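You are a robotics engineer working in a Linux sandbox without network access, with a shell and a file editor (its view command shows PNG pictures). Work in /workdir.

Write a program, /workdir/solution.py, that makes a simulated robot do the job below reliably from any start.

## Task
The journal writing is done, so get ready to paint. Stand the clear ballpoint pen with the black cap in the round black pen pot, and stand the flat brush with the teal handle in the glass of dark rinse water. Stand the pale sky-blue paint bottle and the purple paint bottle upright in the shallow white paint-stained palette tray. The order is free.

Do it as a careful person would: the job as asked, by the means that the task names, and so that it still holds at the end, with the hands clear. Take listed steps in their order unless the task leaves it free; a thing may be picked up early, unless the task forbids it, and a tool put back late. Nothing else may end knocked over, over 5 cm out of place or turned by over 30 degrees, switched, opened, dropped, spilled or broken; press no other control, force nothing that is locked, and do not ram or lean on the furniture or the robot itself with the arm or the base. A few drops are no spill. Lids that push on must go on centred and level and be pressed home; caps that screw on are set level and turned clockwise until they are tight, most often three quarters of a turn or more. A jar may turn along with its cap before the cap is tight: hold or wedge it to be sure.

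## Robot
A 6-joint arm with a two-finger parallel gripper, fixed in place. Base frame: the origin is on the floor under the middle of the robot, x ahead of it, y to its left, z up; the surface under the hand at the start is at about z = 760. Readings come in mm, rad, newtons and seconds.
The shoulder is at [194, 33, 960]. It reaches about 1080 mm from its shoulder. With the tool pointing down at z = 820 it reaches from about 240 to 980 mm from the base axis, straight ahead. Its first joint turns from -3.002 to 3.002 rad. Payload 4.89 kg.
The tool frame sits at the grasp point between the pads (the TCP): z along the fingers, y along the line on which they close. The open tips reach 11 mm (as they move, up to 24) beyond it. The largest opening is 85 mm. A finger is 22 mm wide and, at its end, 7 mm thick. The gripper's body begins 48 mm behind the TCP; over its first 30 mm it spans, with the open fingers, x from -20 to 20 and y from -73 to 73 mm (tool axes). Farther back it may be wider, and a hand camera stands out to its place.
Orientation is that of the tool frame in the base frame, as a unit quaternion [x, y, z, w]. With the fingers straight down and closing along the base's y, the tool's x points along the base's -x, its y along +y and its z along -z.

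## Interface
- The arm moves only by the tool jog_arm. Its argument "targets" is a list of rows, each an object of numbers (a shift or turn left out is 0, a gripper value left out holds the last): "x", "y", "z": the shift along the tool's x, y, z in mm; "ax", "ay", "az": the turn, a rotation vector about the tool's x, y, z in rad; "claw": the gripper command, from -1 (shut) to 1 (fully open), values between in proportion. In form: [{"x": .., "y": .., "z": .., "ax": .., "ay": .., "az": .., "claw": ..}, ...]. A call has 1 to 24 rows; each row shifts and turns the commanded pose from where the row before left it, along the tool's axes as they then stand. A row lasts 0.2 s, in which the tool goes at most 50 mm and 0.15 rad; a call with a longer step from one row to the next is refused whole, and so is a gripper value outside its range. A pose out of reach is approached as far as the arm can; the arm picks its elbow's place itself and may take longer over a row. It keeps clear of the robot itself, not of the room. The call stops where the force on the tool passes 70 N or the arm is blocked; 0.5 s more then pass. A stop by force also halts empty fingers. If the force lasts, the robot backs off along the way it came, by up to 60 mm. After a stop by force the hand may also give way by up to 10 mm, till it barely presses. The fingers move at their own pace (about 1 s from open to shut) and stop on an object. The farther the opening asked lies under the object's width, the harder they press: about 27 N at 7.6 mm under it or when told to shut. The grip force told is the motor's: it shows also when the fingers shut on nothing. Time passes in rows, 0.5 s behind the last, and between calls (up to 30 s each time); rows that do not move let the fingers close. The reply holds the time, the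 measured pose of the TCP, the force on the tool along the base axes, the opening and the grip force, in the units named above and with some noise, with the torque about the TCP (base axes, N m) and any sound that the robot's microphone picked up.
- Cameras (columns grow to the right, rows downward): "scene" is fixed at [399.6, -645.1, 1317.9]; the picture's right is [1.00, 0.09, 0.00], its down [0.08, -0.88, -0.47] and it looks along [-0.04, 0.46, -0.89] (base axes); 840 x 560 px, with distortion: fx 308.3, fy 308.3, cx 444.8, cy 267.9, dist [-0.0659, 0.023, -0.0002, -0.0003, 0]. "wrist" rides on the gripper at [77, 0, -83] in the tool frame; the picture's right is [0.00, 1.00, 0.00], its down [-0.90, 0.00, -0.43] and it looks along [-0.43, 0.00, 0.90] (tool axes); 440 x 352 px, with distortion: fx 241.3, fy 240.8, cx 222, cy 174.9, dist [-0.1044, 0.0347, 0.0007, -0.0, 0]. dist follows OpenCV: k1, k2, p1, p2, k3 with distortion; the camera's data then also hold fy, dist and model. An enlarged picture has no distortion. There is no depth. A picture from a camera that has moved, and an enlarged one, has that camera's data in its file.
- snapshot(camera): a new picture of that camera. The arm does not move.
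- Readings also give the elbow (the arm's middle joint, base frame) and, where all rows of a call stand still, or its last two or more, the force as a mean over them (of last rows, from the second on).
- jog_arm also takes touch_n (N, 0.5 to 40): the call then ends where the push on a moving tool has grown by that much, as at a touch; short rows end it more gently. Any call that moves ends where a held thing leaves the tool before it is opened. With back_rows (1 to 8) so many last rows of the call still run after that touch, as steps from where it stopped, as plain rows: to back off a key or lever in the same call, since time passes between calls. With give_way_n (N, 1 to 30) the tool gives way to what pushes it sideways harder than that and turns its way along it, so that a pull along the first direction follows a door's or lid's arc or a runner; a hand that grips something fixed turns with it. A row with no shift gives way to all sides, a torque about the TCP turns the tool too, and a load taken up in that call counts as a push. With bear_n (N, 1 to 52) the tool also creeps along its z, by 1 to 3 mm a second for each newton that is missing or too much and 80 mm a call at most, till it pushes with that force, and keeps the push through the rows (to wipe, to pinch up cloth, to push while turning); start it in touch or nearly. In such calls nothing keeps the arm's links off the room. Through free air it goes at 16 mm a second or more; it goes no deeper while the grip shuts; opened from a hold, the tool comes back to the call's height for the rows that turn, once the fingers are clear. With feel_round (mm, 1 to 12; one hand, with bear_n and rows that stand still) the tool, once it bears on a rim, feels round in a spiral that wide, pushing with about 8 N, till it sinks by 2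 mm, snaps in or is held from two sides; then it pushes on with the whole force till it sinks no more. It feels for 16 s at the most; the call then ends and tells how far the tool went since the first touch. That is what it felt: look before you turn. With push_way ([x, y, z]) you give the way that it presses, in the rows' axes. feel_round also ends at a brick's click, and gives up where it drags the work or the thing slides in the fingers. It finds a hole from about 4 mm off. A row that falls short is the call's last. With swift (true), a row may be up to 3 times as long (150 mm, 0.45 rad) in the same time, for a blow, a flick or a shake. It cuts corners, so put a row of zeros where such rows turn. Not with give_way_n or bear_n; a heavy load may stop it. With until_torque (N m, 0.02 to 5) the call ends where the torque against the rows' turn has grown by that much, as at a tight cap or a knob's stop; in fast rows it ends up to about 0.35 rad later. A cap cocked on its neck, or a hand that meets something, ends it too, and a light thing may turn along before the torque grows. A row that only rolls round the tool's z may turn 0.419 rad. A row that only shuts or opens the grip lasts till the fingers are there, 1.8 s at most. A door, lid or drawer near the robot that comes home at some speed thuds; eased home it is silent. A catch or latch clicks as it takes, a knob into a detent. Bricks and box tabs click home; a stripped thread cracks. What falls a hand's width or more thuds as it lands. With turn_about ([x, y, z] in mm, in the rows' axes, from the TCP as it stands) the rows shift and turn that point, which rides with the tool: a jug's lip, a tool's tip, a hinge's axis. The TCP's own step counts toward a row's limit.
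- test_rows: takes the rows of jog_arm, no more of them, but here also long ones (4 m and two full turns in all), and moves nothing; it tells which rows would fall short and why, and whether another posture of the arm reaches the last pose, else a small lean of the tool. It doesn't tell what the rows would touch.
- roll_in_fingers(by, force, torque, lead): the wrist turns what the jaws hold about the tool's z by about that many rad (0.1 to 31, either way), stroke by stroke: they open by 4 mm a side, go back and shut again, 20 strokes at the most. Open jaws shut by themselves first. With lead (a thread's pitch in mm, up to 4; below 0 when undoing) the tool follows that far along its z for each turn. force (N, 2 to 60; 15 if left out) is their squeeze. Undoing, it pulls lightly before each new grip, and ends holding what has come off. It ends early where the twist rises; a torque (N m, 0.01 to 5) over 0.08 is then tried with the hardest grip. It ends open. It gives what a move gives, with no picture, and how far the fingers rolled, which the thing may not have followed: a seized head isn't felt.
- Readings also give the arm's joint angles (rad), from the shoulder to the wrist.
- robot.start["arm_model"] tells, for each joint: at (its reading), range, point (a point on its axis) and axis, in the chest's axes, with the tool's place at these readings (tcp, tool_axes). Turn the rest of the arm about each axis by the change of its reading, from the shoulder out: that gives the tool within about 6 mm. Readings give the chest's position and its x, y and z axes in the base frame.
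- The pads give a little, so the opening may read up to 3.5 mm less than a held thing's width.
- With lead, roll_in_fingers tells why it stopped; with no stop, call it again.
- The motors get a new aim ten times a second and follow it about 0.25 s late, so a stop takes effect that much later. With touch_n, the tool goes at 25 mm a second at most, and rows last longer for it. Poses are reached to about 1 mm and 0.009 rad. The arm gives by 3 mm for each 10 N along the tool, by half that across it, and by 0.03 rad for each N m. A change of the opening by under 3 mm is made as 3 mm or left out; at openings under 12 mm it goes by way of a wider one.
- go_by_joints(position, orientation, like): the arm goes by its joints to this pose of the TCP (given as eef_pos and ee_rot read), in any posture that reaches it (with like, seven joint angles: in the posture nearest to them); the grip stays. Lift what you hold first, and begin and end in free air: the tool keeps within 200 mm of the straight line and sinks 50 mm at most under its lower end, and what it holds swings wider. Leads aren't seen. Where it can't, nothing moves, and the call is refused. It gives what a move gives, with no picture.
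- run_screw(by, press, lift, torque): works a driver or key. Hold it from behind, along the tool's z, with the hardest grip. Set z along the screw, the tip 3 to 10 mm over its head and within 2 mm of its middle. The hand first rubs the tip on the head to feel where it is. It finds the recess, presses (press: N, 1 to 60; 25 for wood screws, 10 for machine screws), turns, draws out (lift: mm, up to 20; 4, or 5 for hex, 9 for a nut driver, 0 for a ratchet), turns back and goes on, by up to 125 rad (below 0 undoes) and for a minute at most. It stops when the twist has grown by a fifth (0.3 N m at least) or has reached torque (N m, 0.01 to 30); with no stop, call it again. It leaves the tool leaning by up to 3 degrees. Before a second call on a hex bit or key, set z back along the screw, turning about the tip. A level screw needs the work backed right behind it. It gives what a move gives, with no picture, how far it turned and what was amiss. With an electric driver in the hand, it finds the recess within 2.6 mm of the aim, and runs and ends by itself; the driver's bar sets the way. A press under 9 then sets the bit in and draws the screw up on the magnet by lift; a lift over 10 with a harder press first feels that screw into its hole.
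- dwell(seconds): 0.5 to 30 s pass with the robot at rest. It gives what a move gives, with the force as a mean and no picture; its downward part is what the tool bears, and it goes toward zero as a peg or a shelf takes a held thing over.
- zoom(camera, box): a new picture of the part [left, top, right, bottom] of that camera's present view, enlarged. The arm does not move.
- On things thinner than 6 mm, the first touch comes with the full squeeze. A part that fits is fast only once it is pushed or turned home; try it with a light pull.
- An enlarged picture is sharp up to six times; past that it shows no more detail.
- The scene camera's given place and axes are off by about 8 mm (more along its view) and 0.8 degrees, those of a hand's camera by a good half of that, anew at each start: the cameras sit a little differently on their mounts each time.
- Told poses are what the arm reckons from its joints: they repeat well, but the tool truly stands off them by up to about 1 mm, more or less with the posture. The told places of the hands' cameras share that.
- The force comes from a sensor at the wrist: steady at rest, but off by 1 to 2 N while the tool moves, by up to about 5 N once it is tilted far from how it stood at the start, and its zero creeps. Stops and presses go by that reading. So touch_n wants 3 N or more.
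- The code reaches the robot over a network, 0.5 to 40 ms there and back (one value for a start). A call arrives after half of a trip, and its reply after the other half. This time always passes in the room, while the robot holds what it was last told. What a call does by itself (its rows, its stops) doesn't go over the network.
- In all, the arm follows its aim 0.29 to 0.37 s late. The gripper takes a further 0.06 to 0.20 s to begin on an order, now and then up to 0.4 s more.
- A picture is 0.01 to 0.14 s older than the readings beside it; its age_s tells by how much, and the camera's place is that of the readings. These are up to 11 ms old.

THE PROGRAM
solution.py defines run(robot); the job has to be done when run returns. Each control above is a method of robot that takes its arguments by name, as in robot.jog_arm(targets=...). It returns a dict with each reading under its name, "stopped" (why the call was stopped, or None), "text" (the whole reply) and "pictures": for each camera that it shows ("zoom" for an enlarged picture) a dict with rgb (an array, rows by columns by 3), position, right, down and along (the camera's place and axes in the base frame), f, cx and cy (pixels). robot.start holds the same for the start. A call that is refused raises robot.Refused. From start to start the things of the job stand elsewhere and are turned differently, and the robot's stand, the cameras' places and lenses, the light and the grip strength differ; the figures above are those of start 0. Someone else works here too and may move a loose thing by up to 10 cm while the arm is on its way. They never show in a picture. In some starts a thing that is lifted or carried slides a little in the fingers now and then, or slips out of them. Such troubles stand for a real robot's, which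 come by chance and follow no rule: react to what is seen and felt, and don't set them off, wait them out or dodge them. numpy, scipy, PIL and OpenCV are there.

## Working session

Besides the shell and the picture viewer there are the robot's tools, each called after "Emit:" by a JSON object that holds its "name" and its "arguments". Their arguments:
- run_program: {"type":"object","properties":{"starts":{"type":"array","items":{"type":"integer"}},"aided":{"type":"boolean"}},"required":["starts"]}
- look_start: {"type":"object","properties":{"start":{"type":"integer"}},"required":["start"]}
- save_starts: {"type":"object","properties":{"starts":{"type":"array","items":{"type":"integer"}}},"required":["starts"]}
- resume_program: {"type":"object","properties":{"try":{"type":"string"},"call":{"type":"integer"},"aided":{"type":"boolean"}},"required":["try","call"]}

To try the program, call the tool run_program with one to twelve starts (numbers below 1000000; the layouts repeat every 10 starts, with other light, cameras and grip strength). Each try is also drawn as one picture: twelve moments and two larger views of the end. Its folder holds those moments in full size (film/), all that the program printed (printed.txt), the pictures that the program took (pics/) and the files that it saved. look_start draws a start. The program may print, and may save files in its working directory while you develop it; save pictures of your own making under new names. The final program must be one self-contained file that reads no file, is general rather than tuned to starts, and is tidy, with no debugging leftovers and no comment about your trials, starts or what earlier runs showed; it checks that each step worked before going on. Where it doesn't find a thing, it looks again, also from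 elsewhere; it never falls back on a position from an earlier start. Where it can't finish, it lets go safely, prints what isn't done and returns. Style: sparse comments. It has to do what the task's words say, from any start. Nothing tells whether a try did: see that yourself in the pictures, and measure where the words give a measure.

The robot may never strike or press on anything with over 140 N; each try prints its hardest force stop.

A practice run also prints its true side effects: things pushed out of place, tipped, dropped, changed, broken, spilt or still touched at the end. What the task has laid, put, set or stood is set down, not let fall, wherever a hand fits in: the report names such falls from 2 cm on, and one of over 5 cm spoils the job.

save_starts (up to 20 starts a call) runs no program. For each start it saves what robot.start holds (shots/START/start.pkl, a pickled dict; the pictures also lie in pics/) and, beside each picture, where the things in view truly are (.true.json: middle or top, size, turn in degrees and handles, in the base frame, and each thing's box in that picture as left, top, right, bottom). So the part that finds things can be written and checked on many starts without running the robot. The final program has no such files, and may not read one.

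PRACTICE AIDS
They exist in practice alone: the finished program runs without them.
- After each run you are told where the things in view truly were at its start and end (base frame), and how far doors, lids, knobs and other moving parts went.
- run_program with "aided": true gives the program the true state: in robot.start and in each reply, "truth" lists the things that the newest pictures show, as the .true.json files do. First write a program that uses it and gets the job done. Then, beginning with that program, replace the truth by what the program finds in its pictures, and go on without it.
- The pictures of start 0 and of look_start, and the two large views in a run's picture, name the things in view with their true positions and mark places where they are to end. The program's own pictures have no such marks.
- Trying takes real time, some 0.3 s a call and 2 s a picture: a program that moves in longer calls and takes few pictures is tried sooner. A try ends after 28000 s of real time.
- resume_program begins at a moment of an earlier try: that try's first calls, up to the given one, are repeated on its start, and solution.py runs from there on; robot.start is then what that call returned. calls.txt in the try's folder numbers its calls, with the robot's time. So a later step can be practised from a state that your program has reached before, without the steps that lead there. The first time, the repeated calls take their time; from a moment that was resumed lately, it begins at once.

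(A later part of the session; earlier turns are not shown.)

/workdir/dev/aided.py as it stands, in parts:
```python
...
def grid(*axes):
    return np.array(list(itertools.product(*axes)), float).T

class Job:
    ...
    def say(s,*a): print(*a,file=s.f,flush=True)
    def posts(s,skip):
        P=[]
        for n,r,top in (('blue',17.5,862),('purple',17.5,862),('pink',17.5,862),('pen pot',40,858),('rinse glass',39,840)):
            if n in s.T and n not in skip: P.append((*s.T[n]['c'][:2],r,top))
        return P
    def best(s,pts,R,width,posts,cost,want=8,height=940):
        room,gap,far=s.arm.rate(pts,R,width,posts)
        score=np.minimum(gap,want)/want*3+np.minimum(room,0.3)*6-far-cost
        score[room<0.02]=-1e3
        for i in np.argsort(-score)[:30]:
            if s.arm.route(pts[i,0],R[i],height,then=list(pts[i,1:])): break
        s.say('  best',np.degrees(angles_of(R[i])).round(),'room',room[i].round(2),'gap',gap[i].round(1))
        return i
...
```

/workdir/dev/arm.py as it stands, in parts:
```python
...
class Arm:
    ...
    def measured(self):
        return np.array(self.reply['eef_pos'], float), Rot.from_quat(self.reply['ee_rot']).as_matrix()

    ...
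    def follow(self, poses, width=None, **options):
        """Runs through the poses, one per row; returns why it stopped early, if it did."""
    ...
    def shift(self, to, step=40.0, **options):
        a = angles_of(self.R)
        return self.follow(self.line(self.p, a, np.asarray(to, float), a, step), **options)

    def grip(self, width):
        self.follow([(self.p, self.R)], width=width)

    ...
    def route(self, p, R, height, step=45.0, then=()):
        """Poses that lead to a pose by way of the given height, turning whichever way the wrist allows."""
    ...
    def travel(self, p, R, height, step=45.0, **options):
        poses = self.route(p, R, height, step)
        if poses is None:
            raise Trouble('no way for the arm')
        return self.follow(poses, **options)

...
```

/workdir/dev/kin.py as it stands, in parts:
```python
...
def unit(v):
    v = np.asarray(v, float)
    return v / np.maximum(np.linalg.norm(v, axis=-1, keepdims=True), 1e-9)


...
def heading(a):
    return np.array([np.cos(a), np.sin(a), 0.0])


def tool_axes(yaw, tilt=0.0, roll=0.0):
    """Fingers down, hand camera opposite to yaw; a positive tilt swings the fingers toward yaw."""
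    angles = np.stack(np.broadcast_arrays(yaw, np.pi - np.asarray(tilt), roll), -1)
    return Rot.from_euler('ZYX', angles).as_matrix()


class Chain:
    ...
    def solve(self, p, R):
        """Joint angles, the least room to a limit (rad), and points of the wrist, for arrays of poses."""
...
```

```bash
cd /workdir; cat > solution.py <<'EOF'
import sys; sys.path.insert(0,'/workdir/dev')
from aided import *
def run(robot):
    s=Job(robot); arm=s.arm; s.f=open('/dev/null','w'); f=open('res.txt','w')
    home=s.T['ballpoint pen']['c'].copy(); home[:2]=home[:2]*0.86
    for k in range(36):
        name='ballpoint pen'; L=(132,95)[k%2]; beta=np.radians((20,0)[k//2%2]); back=(2.0,0.7,2.0)[k//4%3]
        c=s.T[name]['c']; u=unit((c-s.T['pen cap']['c'])*[1,1,0])
        if s.T[name]['c'][2]>785 or s.T[name]['c'][2]<750: print('lost',s.T[name],file=f); break
        hold=c+(72-L)*u
        yaw=np.arctan2(-u[1],-u[0])
        R=tool_axes(yaw,-beta)
        if arm.chain.solve(hold,R)[1]<0.05: R=tool_axes(yaw+np.pi,beta)
        g=hold-R[:,2]*20; g[2]=c[2]-5+24*np.cos(beta)+11*np.sin(beta)
        arm.travel(g+[0,0,8],R,860,width=30)
        arm.shift(g-[0,0,6],1.5,touch_n=4); arm.shift(arm.p+[0,0,back],2.5); arm.grip(0); w=arm.width
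        def rel():
            p,Rm=arm.measured(); return Rm.T@(s.T[name]['c']-p)
        r0=rel(); p=arm.p.copy(); tr=[]; out='ok'; c0=s.T[name]['c'].copy(); t0=arm.reply['t']
        h=home+[0,0,p[2]-c[2]]+(p-c)*[1,1,0]
        for q in (p+[0,0,15],p+[0,0,60],p+[0,0,120],h+[0,0,120],h+[0,0,50],h+[0,0,2]):
            if arm.shift(q,25) or arm.width<2: out=f'DROP t={arm.reply["t"]-t0:.1f} h={arm.p[2]-p[2]:.0f} to {(s.T[name]["c"]-c0).tolist()}'; break
            d=np.round(rel()-r0).astype(int).tolist(); tr.append(d if max(map(abs,d))>1 else 0)
        print(k,'L',L,'b',round(np.degrees(beta)),'back',back,'w',w,tr,out,file=f,flush=True)
        arm.grip(30); arm.shift(arm.p+[0,0,20])
EOF
```

```text
(no output)
```

Emit:
{"name": "run_program", "arguments": {"starts": [32], "aided": true}}

```text
start 32: the program crashed; ended at 0 s after 0 calls; force stops 0; side effects: none; picture: runs/010_start32/film.png
truly, at the start (base frame, mm): ballpoint pen middle [724.0, -261.0, 768.0], turned -130.0 degrees; pen pot middle [455.0, -536.0, 809.0], turned 73.0 degrees; flat brush middle [494.0, -277.0, 765.0], turned -173.0 degrees; rinse glass middle [417.0, -156.0, 800.0], turned 94.0 degrees; paint bottle middle [923.0, 253.0, 807.0], turned 82.0 degrees; palette tray top [449.0, 186.0, 764.0], turned -106.0 degrees; paint bottle middle [948.0, 230.0, 807.0], turned -28.0 degrees; palette tray middle [449.0, 186.0, 769.0], turned -106.0 degrees; pebble picture offcut middle [650.0, 315.0, 764.0], its own corners [[632.0, 327.0, 764.0], [629.0, 311.0, 764.0], [668.0, 303.0, 763.0], [671.0, 319.0, 764.0]], 100% lying open; cream paper sheet middle [692.0, 363.0, 763.0], its own corners [[621.0, 427.0, 763.0], [614.0, 307.0, 763.0], [763.0, 298.0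, 763.0], [771.0, 418.0, 763.0]], 100% lying open; night picture middle [705.0, 359.0, 764.0], its own corners [[685.0, 393.0, 764.0], [675.0, 334.0, 764.0], [724.0, 326.0, 764.0], [735.0, 385.0, 764.0]], 100% lying open; tree picture middle [747.0, 342.0, 765.0], its own corners [[772.0, 412.0, 764.0], [673.0, 335.0, 764.0], [721.0, 272.0, 763.0], [820.0, 348.0, 766.0]], 100% lying open
truly, at the end (base frame, mm): ballpoint pen middle [724.0, -261.0, 768.0], turned -130.0 degrees; pen pot middle [455.0, -536.0, 809.0], turned 73.0 degrees; flat brush middle [494.0, -277.0, 765.0], turned -173.0 degrees; rinse glass middle [417.0, -156.0, 800.0], turned 94.0 degrees; paint bottle middle [923.0, 253.0, 807.0], turned 82.0 degrees; palette tray top [449.0, 186.0, 764.0], turned -106.0 degrees; paint bottle middle [948.0, 230.0, 807.0], turned -28.0 degrees; palette tray middle [449.0, 186.0, 769.0], turned -106.0 degrees; pebble picture offcut middle [650.0, 315.0, 764.0], its own corners [[632.0, 327.0, 764.0], [629.0, 311.0, 764.0], [668.0, 303.0, 763.0], [671.0, 319.0, 764.0]], 100% lying open; cream paper sheet middle [692.0, 363.0, 763.0], its own corners [[621.0, 427.0, 763.0], [614.0, 307.0, 763.0], [763.0, 298.0, 763.0], [771.0, 418.0, 763.0]], 100% lying open; night picture middle [705.0, 359.0, 764.0], its own corners [[685.0, 393.0, 764.0], [675.0, 334.0, 764.0], [724.0, 326.0, 764.0], [735.0, 385.0, 764.0]], 100% lying open; tree picture middle [747.0, 342.0, 765.0], its own corners [[772.0, 412.0, 764.0], [673.0, 335.0, 764.0], [721.0, 272.0, 763.0], [820.0, 348.0, 766.0]], 100% lying open
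Traceback (most recent call last):
  File "solution.py", line 8, in run
    c=s.T[name]['c']; u=unit((c-s.T['pen cap']['c'])*[1,1,0])
                                ~~~^^^^^^^^^^^
KeyError: 'pen cap'
```

```bash
cd /workdir; cat runs/010_start32/res.txt
```

```text
(no output)
```

```bash
cd /workdir; sed -i "s|^    for k in range(36):|    arm.travel(home*[1,1,0]+[0,0,950],tool_axes(0),950); s.robot_truth(robot.snapshot(camera='wrist'))\n    for k in range(36):|" solution.py
```

```text
(no output)
```

Emit:
{"name": "run_program", "arguments": {"starts": [32], "aided": true}}

```text
start 32: the program ran to its end; ended at 517 s after 414 calls; force stops 0; side effects: none; picture: runs/011_start32/film.png
truly, at the start (base frame, mm): ballpoint pen middle [724.0, -261.0, 768.0], turned -130.0 degrees; pen pot middle [455.0, -536.0, 809.0], turned 73.0 degrees; flat brush middle [494.0, -277.0, 765.0], turned -173.0 degrees; rinse glass middle [417.0, -156.0, 800.0], turned 94.0 degrees; paint bottle middle [923.0, 253.0, 807.0], turned 82.0 degrees; palette tray top [449.0, 186.0, 764.0], turned -106.0 degrees; paint bottle middle [948.0, 230.0, 807.0], turned -28.0 degrees; palette tray middle [449.0, 186.0, 769.0], turned -106.0 degrees; pebble picture offcut middle [650.0, 315.0, 764.0], its own corners [[632.0, 327.0, 764.0], [629.0, 311.0, 764.0], [668.0, 303.0, 763.0], [671.0, 319.0, 764.0]], 100% lying open; cream paper sheet middle [692.0, 363.0, 763.0], its own corners [[621.0, 427.0, 763.0], [614.0, 307.0, 763.0], [763.0, 298.0, 763.0], [771.0, 418.0, 763.0]], 100% lying open; night picture middle [705.0, 359.0, 764.0], its own corners [[685.0, 393.0, 764.0], [675.0, 334.0, 764.0], [724.0, 326.0, 764.0], [735.0, 385.0, 764.0]], 100%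 lying open; tree picture middle [747.0, 342.0, 765.0], its own corners [[772.0, 412.0, 764.0], [673.0, 335.0, 764.0], [721.0, 272.0, 763.0], [820.0, 348.0, 766.0]], 100% lying open
truly, at the end (base frame, mm): ballpoint pen middle [620.0, -224.0, 766.0], turned 1.0 degrees; pen pot middle [455.0, -536.0, 809.0], turned 73.0 degrees; flat brush middle [489.0, -272.0, 765.0], turned -170.0 degrees; rinse glass middle [417.0, -156.0, 800.0], turned 94.0 degrees; palette tray top [449.0, 186.0, 764.0], turned -106.0 degrees; pen cap middle [598.0, -289.0, 766.0], turned 1.0 degrees; paint towel middle [800.0, -379.0, 774.0], its own corners [[746.0, -281.0, 766.0], [740.0, -290.0, 772.0], [727.0, -292.0, 776.0], [752.0, -282.0, 783.0]], 27% lying open; written journal page middle [862.0, -138.0, 775.0], turned to -0.0 degrees (shut 0.0, open 181.0); art journal middle [865.0, -139.0, 769.0], turned -61.0 degrees; journal front pages middle [798.0, -20.0, 771.0], turned to 180.8 degrees (shut 0.0, open 183.0); kraft art board middle [682.0, -555.0, 761.0], turned 3.0 degrees; cling stamp middle [937.0, -254.0, 769.0], turned -90.0 degrees; heart stamp set middle [1004.0, -265.0, 789.0], turned -89.0 degrees; rose stamp set middle [1009.0, -253.0, 787.0], turned -92.0 degrees; stamp case lid middle [1010.0, -301.0, 784.0], turned to -0.0 degrees (shut 0.0, open 175.0); stamp case middle [1010.0, -300.0, 773.0], turned -91.0 degrees
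truly, parts that move: written journal page turns from 0 (shut) to 181 (open) degrees: -0 at the start, -0 to -0 on the way, -0 at the end; journal front pages turns from 0 (shut) to 183 (open) degrees: 180.8 at the start, 180.8 to 180.8 on the way, 180.8 at the end; blank journal page turns from 0 (shut) to 181 (open) degrees: -0 at the start, -0 to -0 on the way, -0 at the end; stamp case lid turns from 0 (shut) to 175 (open) degrees: -0 at the start, -0 to -0 on the way, -0 at the end
```

```bash
cd /workdir; cat runs/011_start32/res.txt
```

```text
0 L 132 b 20 back 2.0 w 12.8 [0, 0, 0, 0, 0, 0] ok
1 L 95 b 20 back 2.0 w 7.7 [0, 0] DROP t=3.5 h=120 to [-9.0, -14.0, 0.0]
2 L 132 b 0 back 2.0 w 12.8 [0, 0, 0, 0, 0, 0] ok
3 L 95 b 0 back 2.0 w 7.9 [0, 0, 0, 0, 0, 0] ok
4 L 132 b 20 back 0.7 w 11.7 [0, 0, 0, 0, 0, 0] ok
5 L 95 b 20 back 0.7 w 8.4 [0, 0, 0, 0, 0, 0] ok
6 L 132 b 0 back 0.7 w 11.7 [0, 0, 0, 0, 0, 0] ok
7 L 95 b 0 back 0.7 w 7.3 [0, 0, 0, 0, 0, 0] ok
8 L 132 b 20 back 2.0 w 11.2 [0, 0, 0, 0, 0, 0] ok
9 L 95 b 20 back 2.0 w 7.3 [0, 0, 0, 0, 0, 0] ok
10 L 132 b 0 back 2.0 w 0.0 [] DROP t=0.9 h=15 to [0.0, 0.0, 1.0]
11 L 95 b 0 back 2.0 w 7.9 [0, 0, 0, 0, 0, 0] ok
12 L 132 b 20 back 2.0 w 11.2 [0, [-24, 6, 39]] DROP t=2.6 h=66 to [15.0, -16.0, 0.0]
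13 L 95 b 20 back 2.0 w 8.4 [[-2, 1, 4]] DROP t=2.0 h=60 to [-3.0, -2.0, 7.0]
14 L 132 b 0 back 2.0 w 11.7 [0, 0, 0, 0, 0, 0] ok
15 L 95 b 0 back 2.0 w 7.7 [0, 0, 0, 0, 0, 0] ok
16 L 132 b 20 back 0.7 w 12.8 [0, 0, 0, 0, 0, 0] ok
17 L 95 b 20 back 0.7 w 8.4 [0, 0, 0, 0, 0, 0] ok
18 L 132 b 0 back 0.7 w 12.8 [0, 0, 0, 0, 0, 0] ok
19 L 95 b 0 back 0.7 w 8.4 [0, 0, 0, 0, 0, 0] ok
20 L 132 b 20 back 2.0 w 11.2 [0, 0, 0, 0, 0, 0] ok
21 L 95 b 20 back 2.0 w 8.4 [0, 0, 0, 0, 0, 0] ok
22 L 132 b 0 back 2.0 w 11.7 [0, 0, 0, 0, 0, 0] ok
23 L 95 b 0 back 2.0 w 7.9 [0, 0, 0, 0, 0, 0] ok
24 L 132 b 20 back 2.0 w 11.2 [[-7, 0, 13]] DROP t=1.4 h=22 to [-1.0, -2.0, 0.0]
25 L 95 b 20 back 2.0 w 7.3 [0, 0, [-1, 1, 2], [0, 1, 2], [0, 0, 2], 0] ok
26 L 132 b 0 back 2.0 w 11.2 [0, 0, 0, 0, 0, 0] ok
27 L 95 b 0 back 2.0 w 7.9 [0, 0, 0, 0, 0, 0] ok
28 L 132 b 20 back 0.7 w 11.2 [0, 0, 0, 0, 0, 0] ok
29 L 95 b 20 back 0.7 w 7.3 [0, 0, 0, 0] DROP t=5.4 h=51 to [-2.0, 2.0, 0.0]
30 L 132 b 0 back 0.7 w 12.1 [0, 0, 0, 0, [1, 1, 2], 0] ok
31 L 95 b 0 back 0.7 w 7.9 [0, 0, 0, 0, 0, 0] ok
32 L 132 b 20 back 2.0 w 11.7 [0, 0, 0, 0, 0, 0] ok
33 L 95 b 20 back 2.0 w 7.7 [0, 0, 0, 0] DROP t=5.6 h=51 to [-11.0, 6.0, 0.0]
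34 L 132 b 0 back 2.0 w 11.2 [[0, 0, 2], [0, 0, 3], [0, 0, 3], [1, -1, 3], [0, 0, 2], [0, 1, 3]] ok
35 L 95 b 0 back 2.0 w 7.7 [0, 0, 0, 0, 0, 0] ok
```

```bash
cd /workdir; mkdir -p data; cat > dev/collect.py <<'EOF'
from aided import *
import pickle, os, cv2
class Col(Job):
    def robot_truth(s,r):
        bs=[t for t in r['truth'] if t['name']=='paint bottle']
        lids={t['name'].split()[0]:np.array(t['centre']) for t in r['truth'] if t['name'].endswith('flip lid')}
        left=[]; used=set()
        for t in bs:
            c=np.array(t['centre']); n=None
            for k in ('blue','purple','pink'):
                if k in s.T and np.linalg.norm(s.T[k]['c']-c)<6 and k not in used: n=k
            if n: used.add(n); s.T[n]=dict(c=c,yaw=np.radians(t['yaw']),tilt=t['tilt'])
            else: left.append(t)
        for t in left:
            c=np.array(t['centre']); n=None
            if 'blue' not in s.T: n='blue'
            elif 'purple' not in s.T: n='purple'
            elif 'pink' not in s.T and np.linalg.norm(c-s.T['purple']['c'])<40 and s.moving is None: n='pink'
            elif s.moving in ('blue','purple') and s.moving not in used and (bs.index(t)<2): n=s.moving
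            if n: used.add(n); s.T[n]=dict(c=c,yaw=np.radians(t['yaw']),tilt=t['tilt'])
        for k,c in lids.items():
            if k in s.T: s.T[k]['lid']=c
        for t in r['truth']:
            n=t['name']
            if n=='palette tray' and 'top' not in t: continue
            if n in ('ballpoint pen','pen cap','pen pot','rinse glass','flat brush','palette tray'):
                s.T[n]=dict(c=np.array(t.get('centre',t.get('top'))),yaw=np.radians(t['yaw']),tilt=t.get('tilt'))
    moving=None
    def shot(s,tag,box=None,cam='wrist'):
        r=s.robot.snapshot(camera=cam) if box is None else s.robot.zoom(camera=cam,box=box)
        s.robot_truth(r); pic=list(r['pictures'].values())[0]
        s.data.append(dict(tag=tag,pic=pic,pose=s.arm.measured(),width=s.arm.width,held=s.held,T={k:dict(v) for k,v in s.T.items()},zoom=box))
    def survey(s,tag):
        inner=[(az,483,1120,-15) for az in (-75,-25,25)]; outer=[(az,720,1080,10) for az in (40,0,-40,-80)]
        for az,r,z,tilt in inner+outer:
            az=np.radians(az)
            s.arm.travel(np.array([60,0,z])+r*heading(az),tool_axes(az,np.radians(tilt)),1050,width=85)
            s.shot(tag)
    def look(s,name,tag,h,jit=35,tilts=(-15,-5,5)):
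        c=s.T[name]['c']; rng=s.rng
        for k in range(40):
            az=np.arctan2(c[1],c[0]-60); yaw=az+rng.uniform(-1,1)*(2.6 if k<20 else .5); tilt=np.radians(rng.choice(tilts)+(15 if k>25 else 0))
            R=tool_axes(yaw,tilt); d=R@unit([-0.25,0,1]); aim=c+[*rng.uniform(-jit,jit,2),0]
            p=aim+d*h/d[2]-R@[77,0,-83]
            poses=s.arm.chain.solve(p,R)[1]>0.05 and s.arm.route(p,R,990)
            if poses: break
        else: return
        s.arm.follow(poses,width=None if s.held else 85); s.shot(tag+':'+name); s.shot(tag+'z:'+name,[90,10,350,218])
    def looks(s,tag,names):
        for n in names:
            if s.T[n]['c'][2]>750: s.look(n,tag,s.rng.uniform(240,300))
    def take_bottle(s,name):
        arm=s.arm; c=s.T[name]['c'].copy(); s.moving=name
        yaw,tilt=grid(np.radians(np.arange(0,360,5)),np.radians([0,10,20,30,40]))
        R=tool_axes(yaw,tilt); g=np.array([c[0],c[1],763+60.])
        pts=np.stack([g-90*R[:,:,2],g-45*R[:,:,2],g+0*R[:,:,2],g+[0,0,60]+0*R[:,:,2]],1)
        i=s.best(pts,R,50,s.posts([name]),np.abs(tilt-0.2),want=6)
        arm.travel(pts[i,0],R[i],960,width=52); s.shot('pre:'+name); arm.shift(g,20); s.shot('at:'+name); arm.grip(0); s.held=name; s.shot('held:'+name)
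        arm.shift(g+[0,0,60],15); return tilt[i]
    def take_stick(s,name):
        arm=s.arm; c=s.T[name]['c']; s.moving=name
        u=heading(s.T[name]['yaw']) if name=='flat brush' else unit((c-s.T['pen cap']['c'])*[1,1,0])
        hold=c+(-20 if name=='flat brush' else -58)*u
        for dy in (0,.1,-.1,.2,-.2):
            R=tool_axes(np.arctan2(-u[1],-u[0])+dy); g=hold*[1,1,0]+[0,0,c[2]-5+24]
            poses=arm.route(g+[0,0,90],R,960,then=[g])
            if poses: break
        else: return False
        arm.follow(poses,width=85); s.shot('pre:'+name); arm.shift(g+[0,0,12],25,width=32); s.shot('at:'+name)
        arm.shift(g-[0,0,6],1.5,touch_n=4); arm.shift(arm.p+[0,0,.7],2.5); arm.grip(0); s.held=name; s.shot('held:'+name)
        arm.shift(arm.p+[0,0,40],15); return True
    def spot(s):
        b=s.T0['purple']['c']; pen=s.T0['ballpoint pen']['c']
        A=[b,pen,s.T0['palette tray']['c'],s.T0['rinse glass']['c'],s.T0['pen pot']['c'],pen]
        while True:
            w=s.rng.dirichlet([.5]*6); c=w@np.array(A)
            if all(np.linalg.norm((c-s.T[k]['c'])[:2])>115 for k in ('pen pot','rinse glass','pink','blue','purple') if k in s.T and k!=s.held) and 330<np.hypot(c[0]-60,c[1])<780: return c*[1,1,0]
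    def drop(s,tilt,z):
        for _ in range(30):
            c=s.spot()+[0,0,z]; R=tool_axes(np.arctan2(c[1],c[0])+s.rng.uniform(-2.5,2.5),tilt)
            poses=s.arm.route(c,R,950,30)
            if poses: break
        s.arm.follow(poses); s.held=None; s.arm.grip(85); s.arm.shift(s.arm.p+[0,0,70]); s.shot('after')
    def insert(s,name,cup,L):
        arm=s.arm; rim,floor={'pen pot':(858,767),'rinse glass':(840,769)}[cup]; c=s.T[cup]['c'].copy(); lean=np.radians(31); tip_t=np.array([L,0,19.5])
        yaw=np.radians(np.arange(0,360,10)); R=tool_axes(yaw,np.pi/2-lean); h=np.stack([np.cos(yaw),np.sin(yaw),0*yaw],1)
        a=np.array([c[0],c[1],rim+25.])-R@tip_t; e=np.array([c[0],c[1],floor])-h*(rim-floor)*np.tan(lean)/2-R@tip_t
        pts=np.stack([a,a-[0,0,25],e,e-60*R[:,:,2]],1)
        i=s.best(pts,R,32,s.posts([]),0.5*np.random.rand(36),want=15,height=960)
        arm.travel(np.array([c[0],c[1],rim+150.])+10*h[i],tool_axes(yaw[i],0.15),960,step=30); s.shot('over:'+cup)
        arm.travel(a[i],R[i],900,step=30); arm.shift(a[i]-[0,0,25],15); arm.shift(e[i]+[0,0,15],15); s.shot('in:'+cup)
        arm.shift(e[i]-[0,0,8],1.5,touch_n=3); s.say('touch',arm.p[2]-e[i][2]); arm.shift(arm.p+[0,0,1.5],2.5); s.shot('in:'+cup)
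        s.held=None; arm.grip(32); arm.shift(arm.p-60*arm.R[:,2],20); s.shot('left:'+cup)
    def place(s,name,t0,side):
        arm=s.arm; tr=s.T['palette tray']; g=tr['c']+side*38*heading(tr['yaw'])+[0,0,60]
        yaw=np.radians(np.arange(0,360,10)); R=tool_axes(yaw,t0)
        pts=np.stack([g+[0,0,110]+0*R[:,:,2],g+0*R[:,:,2],g-70*R[:,:,2]],1)
        i=s.best(pts,R,55,s.posts([name]),0.5*np.random.rand(36),want=25)
        arm.travel(pts[i,0]+[0,0,30],R[i],950,step=30); s.shot('over:palette tray'); arm.shift(g+[0,0,25],25); s.shot('in:palette tray')
        arm.shift(g-[0,0,10],2.5,touch_n=4); s.held=None; arm.grip(55); arm.shift(arm.p-70*arm.R[:,2],20); s.shot('left:'+name)
def run(robot):
    name=os.path.basename(os.getcwd()); n=int(name.split('start')[1])
    s=Col(robot); s.data=[]; s.rng=np.random.default_rng(n)
    ALL=['blue','palette tray','rinse glass','flat brush','pen pot','ballpoint pen']
    try:
        s.survey('survey0'); s.T0={k:dict(v) for k,v in s.T.items()}
        s.looks('look',ALL)
        mode=n//10%2
        for b,side in (('blue',1),('purple',-1)):
            t=s.take_bottle(b)
            if mode: s.drop(t+s.rng.uniform(.6,.9),880)
            else: s.place(b,t,side)
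            s.look(b,'look1',280)
        for st,cup,L in (('flat brush','rinse glass',120),('ballpoint pen','pen pot',130)):
            if s.take_stick(st):
                if mode: s.drop(0,860)
                else: s.insert(st,cup,L)
        s.survey('survey1')
        s.looks('look1',['blue','purple','flat brush','ballpoint pen']*2 if mode else ['palette tray','rinse glass','pen pot']*2)
    finally:
        for d in s.data: d['pic']['rgb']=cv2.imencode('.png',d['pic']['rgb'])[1]
        pickle.dump(s.data,open(f'/workdir/data/{n}.pkl','wb'))
EOF
cat > solution.py <<'EOF'
import sys; sys.path.insert(0,'/workdir/dev')
from collect import run
EOF
df -h /workdir | tail -1
```

```text
/dev/vda        252G  1.5G   80G   2% /
```

Emit:
{"name": "run_program", "arguments": {"starts": [100,111], "aided": true}}

```text
start 100: the program ran to its end; ended at 190 s after 166 calls; force stops 0; side effects: none; picture: runs/012_start100/film.png
truly, at the start (base frame, mm): ballpoint pen middle [363.0, -661.0, 768.0], turned -175.0 degrees; pen pot middle [161.0, -467.0, 809.0], turned -179.0 degrees; flat brush middle [14.0, -586.0, 765.0], turned 49.0 degrees; rinse glass middle [424.0, -341.0, 800.0], turned 29.0 degrees; paint bottle middle [867.0, -438.0, 807.0], turned 37.0 degrees; palette tray top [606.0, -57.0, 764.0], turned -112.0 degrees; paint bottle middle [869.0, -473.0, 807.0], turned -73.0 degrees
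truly, at the end (base frame, mm): ballpoint pen middle [155.0, -463.0, 823.0], turned 167.0 degrees; pen pot middle [161.0, -467.0, 809.0], turned -179.0 degrees; flat brush middle [419.0, -373.0, 844.0], turned 84.0 degrees; rinse glass middle [424.0, -341.0, 800.0], turned 29.0 degrees; paint bottle middle [591.0, -92.0, 808.0], turned 54.0 degrees; palette tray top [606.0, -57.0, 764.0], turned -112.0 degrees; paint bottle middle [620.0, -22.0, 808.0], turned -88.0 degrees; pen cap middle [118.0, -450.0, 878.0], turned 167.0 degrees; paint towel middle [333.0, -798.0, 774.0], its own corners [[364.0, -690.0, 766.0], [353.0, -693.0, 772.0], [343.0, -685.0, 776.0], [368.0, -695.0, 783.0]], 27% lying open
truly, parts that move: pink clip jaw turns from 0 (shut) to 34 (open) degrees: 11.9 at the start, 11.9 to 11.9 on the way, 11.9 at the end; journal front pages turns from 0 (shut) to 183 (open) degrees: 180.8 at the start, 180.8 to 180.8 on the way, 180.8 at the end; pink paint flip lid turns from 0 (shut) to 150 (open) degrees: -0 at the start, -0 to -0 on the way, -0 at the end; blue paint flip lid turns from 0 (shut) to 150 (open) degrees: -0 at the start, -0 to 0.5 on the way, -0 at the end; purple paint flip lid turns from 0 (shut) to 150 (open) degrees: -0 at the start, -0 to -0 on the way, -0 at the end; written journal page turns from 0 (shut) to 181 (open) degrees: -0 at the start, -0 to -0 on the way, -0 at the end; heat tool switch slides from 0 (shut) to 12 (open) mm: 0 at the start, 0 to 0 on the way, 0 at the end; blank journal page turns from 0 (shut) to 181 (open) degrees: -0 at the start, -0 to -0 on the way, -0 at the end

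start 111: the program ran to its end; ended at 198 s after 155 calls; force stops 0; side effects: blue paint tipped; purple paint tipped; blue paint was dropped, not set down; purple paint was dropped, not set down; paint bottle was let fall 7 cm into its place; picture: runs/012_start111/film.png
truly, at the start (base frame, mm): ballpoint pen middle [327.0, -696.0, 768.0], turned -175.0 degrees; pen pot middle [45.0, -702.0, 809.0], turned -79.0 degrees; flat brush middle [148.0, -469.0, 765.0], turned -25.0 degrees; rinse glass middle [385.0, -358.0, 800.0], turned -10.0 degrees; paint bottle middle [832.0, -474.0, 807.0], turned 37.0 degrees; palette tray top [574.0, -59.0, 764.0], turned 139.0 degrees; paint bottle middle [833.0, -508.0, 807.0], turned -73.0 degrees; journal front pages middle [550.0, -578.0, 771.0], turned to 180.8 degrees (shut 0.0, open 183.0); pink clip jaw middle [669.0, -564.0, 783.0], turned to 11.9 degrees (shut 0.0, open 34.0); pink clip middle [671.0, -564.0, 771.0], turned 179.0 degrees; written journal page middle [512.0, -707.0, 775.0], turned to -0.0 degrees (shut 0.0, open 181.0); art journal middle [513.0, -710.0, 769.0], turned -106.0 degrees
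truly, at the end (base frame, mm): ballpoint pen middle [587.0, -502.0, 774.0], turned -105.0 degrees; pen pot middle [45.0, -702.0, 809.0], turned -79.0 degrees; flat brush middle [93.0, -552.0, 765.0], turned -23.0 degrees; rinse glass middle [385.0, -358.0, 800.0], turned -10.0 degrees; paint bottle middle [501.0, -414.0, 780.0], turned 7.0 degrees; palette tray top [574.0, -59.0, 764.0], turned 139.0 degrees; paint bottle middle [418.0, -581.0, 788.0], turned -122.0 degrees; paint bottle cap middle [495.0, -373.0, 779.0], turned 7.0 degrees; blue paint flip lid middle [494.0, -363.0, 779.0], turned to 0.0 degrees (shut 0.0, open 150.0); pen cap middle [524.0, -528.0, 783.0], turned -105.0 degrees; pink clip jaw middle [669.0, -564.0, 783.0], turned to 11.9 degrees (shut 0.0, open 34.0); pink clip middle [671.0, -564.0, 771.0], turned 179.0 degrees; journal front pages middle [550.0, -578.0, 771.0], turned to 180.8 degrees (shut 0.0, open 183.0); pink paint flip lid middle [825.0, -542.0, 859.0], turned to -0.0 degrees (shut 0.0, open 150.0); purple paint flip lid middle [468.0, -571.0, 798.0], turned to 0.0 degrees (shut 0.0, open 150.0); paint bottle cap middle [825.0, -542.0, 848.0], turned -61.0 degrees
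truly, parts that move: journal front pages turns from 0 (shut) to 183 (open) degrees: 180.8 at the start, 180.8 to 180.8 on the way, 180.8 at the end; pink clip jaw turns from 0 (shut) to 34 (open) degrees: 11.9 at the start, 11.9 to 11.9 on the way, 11.9 at the end; written journal page turns from 0 (shut) to 181 (open) degrees: -0 at the start, -0 to -0 on the way, -0 at the end; blue paint flip lid turns from 0 (shut) to 150 (open) degrees: -0 at the start, -0 to 0.1 on the way, 0 at the end; pink paint flip lid turns from 0 (shut) to 150 (open) degrees: -0 at the start, -0 to -0 on the way, -0 at the end; purple paint flip lid turns from 0 (shut) to 150 (open) degrees: -0 at the start, -0 to -0 on the way, 0 at the end; blank journal page turns from 0 (shut) to 181 (open) degrees: -0 at the start, -0 to -0 on the way, -0 at the end; stamp case lid turns from 0 (shut) to 175 (open) degrees: -0 at the start, -0 to -0 on the way, -0 at the end
```

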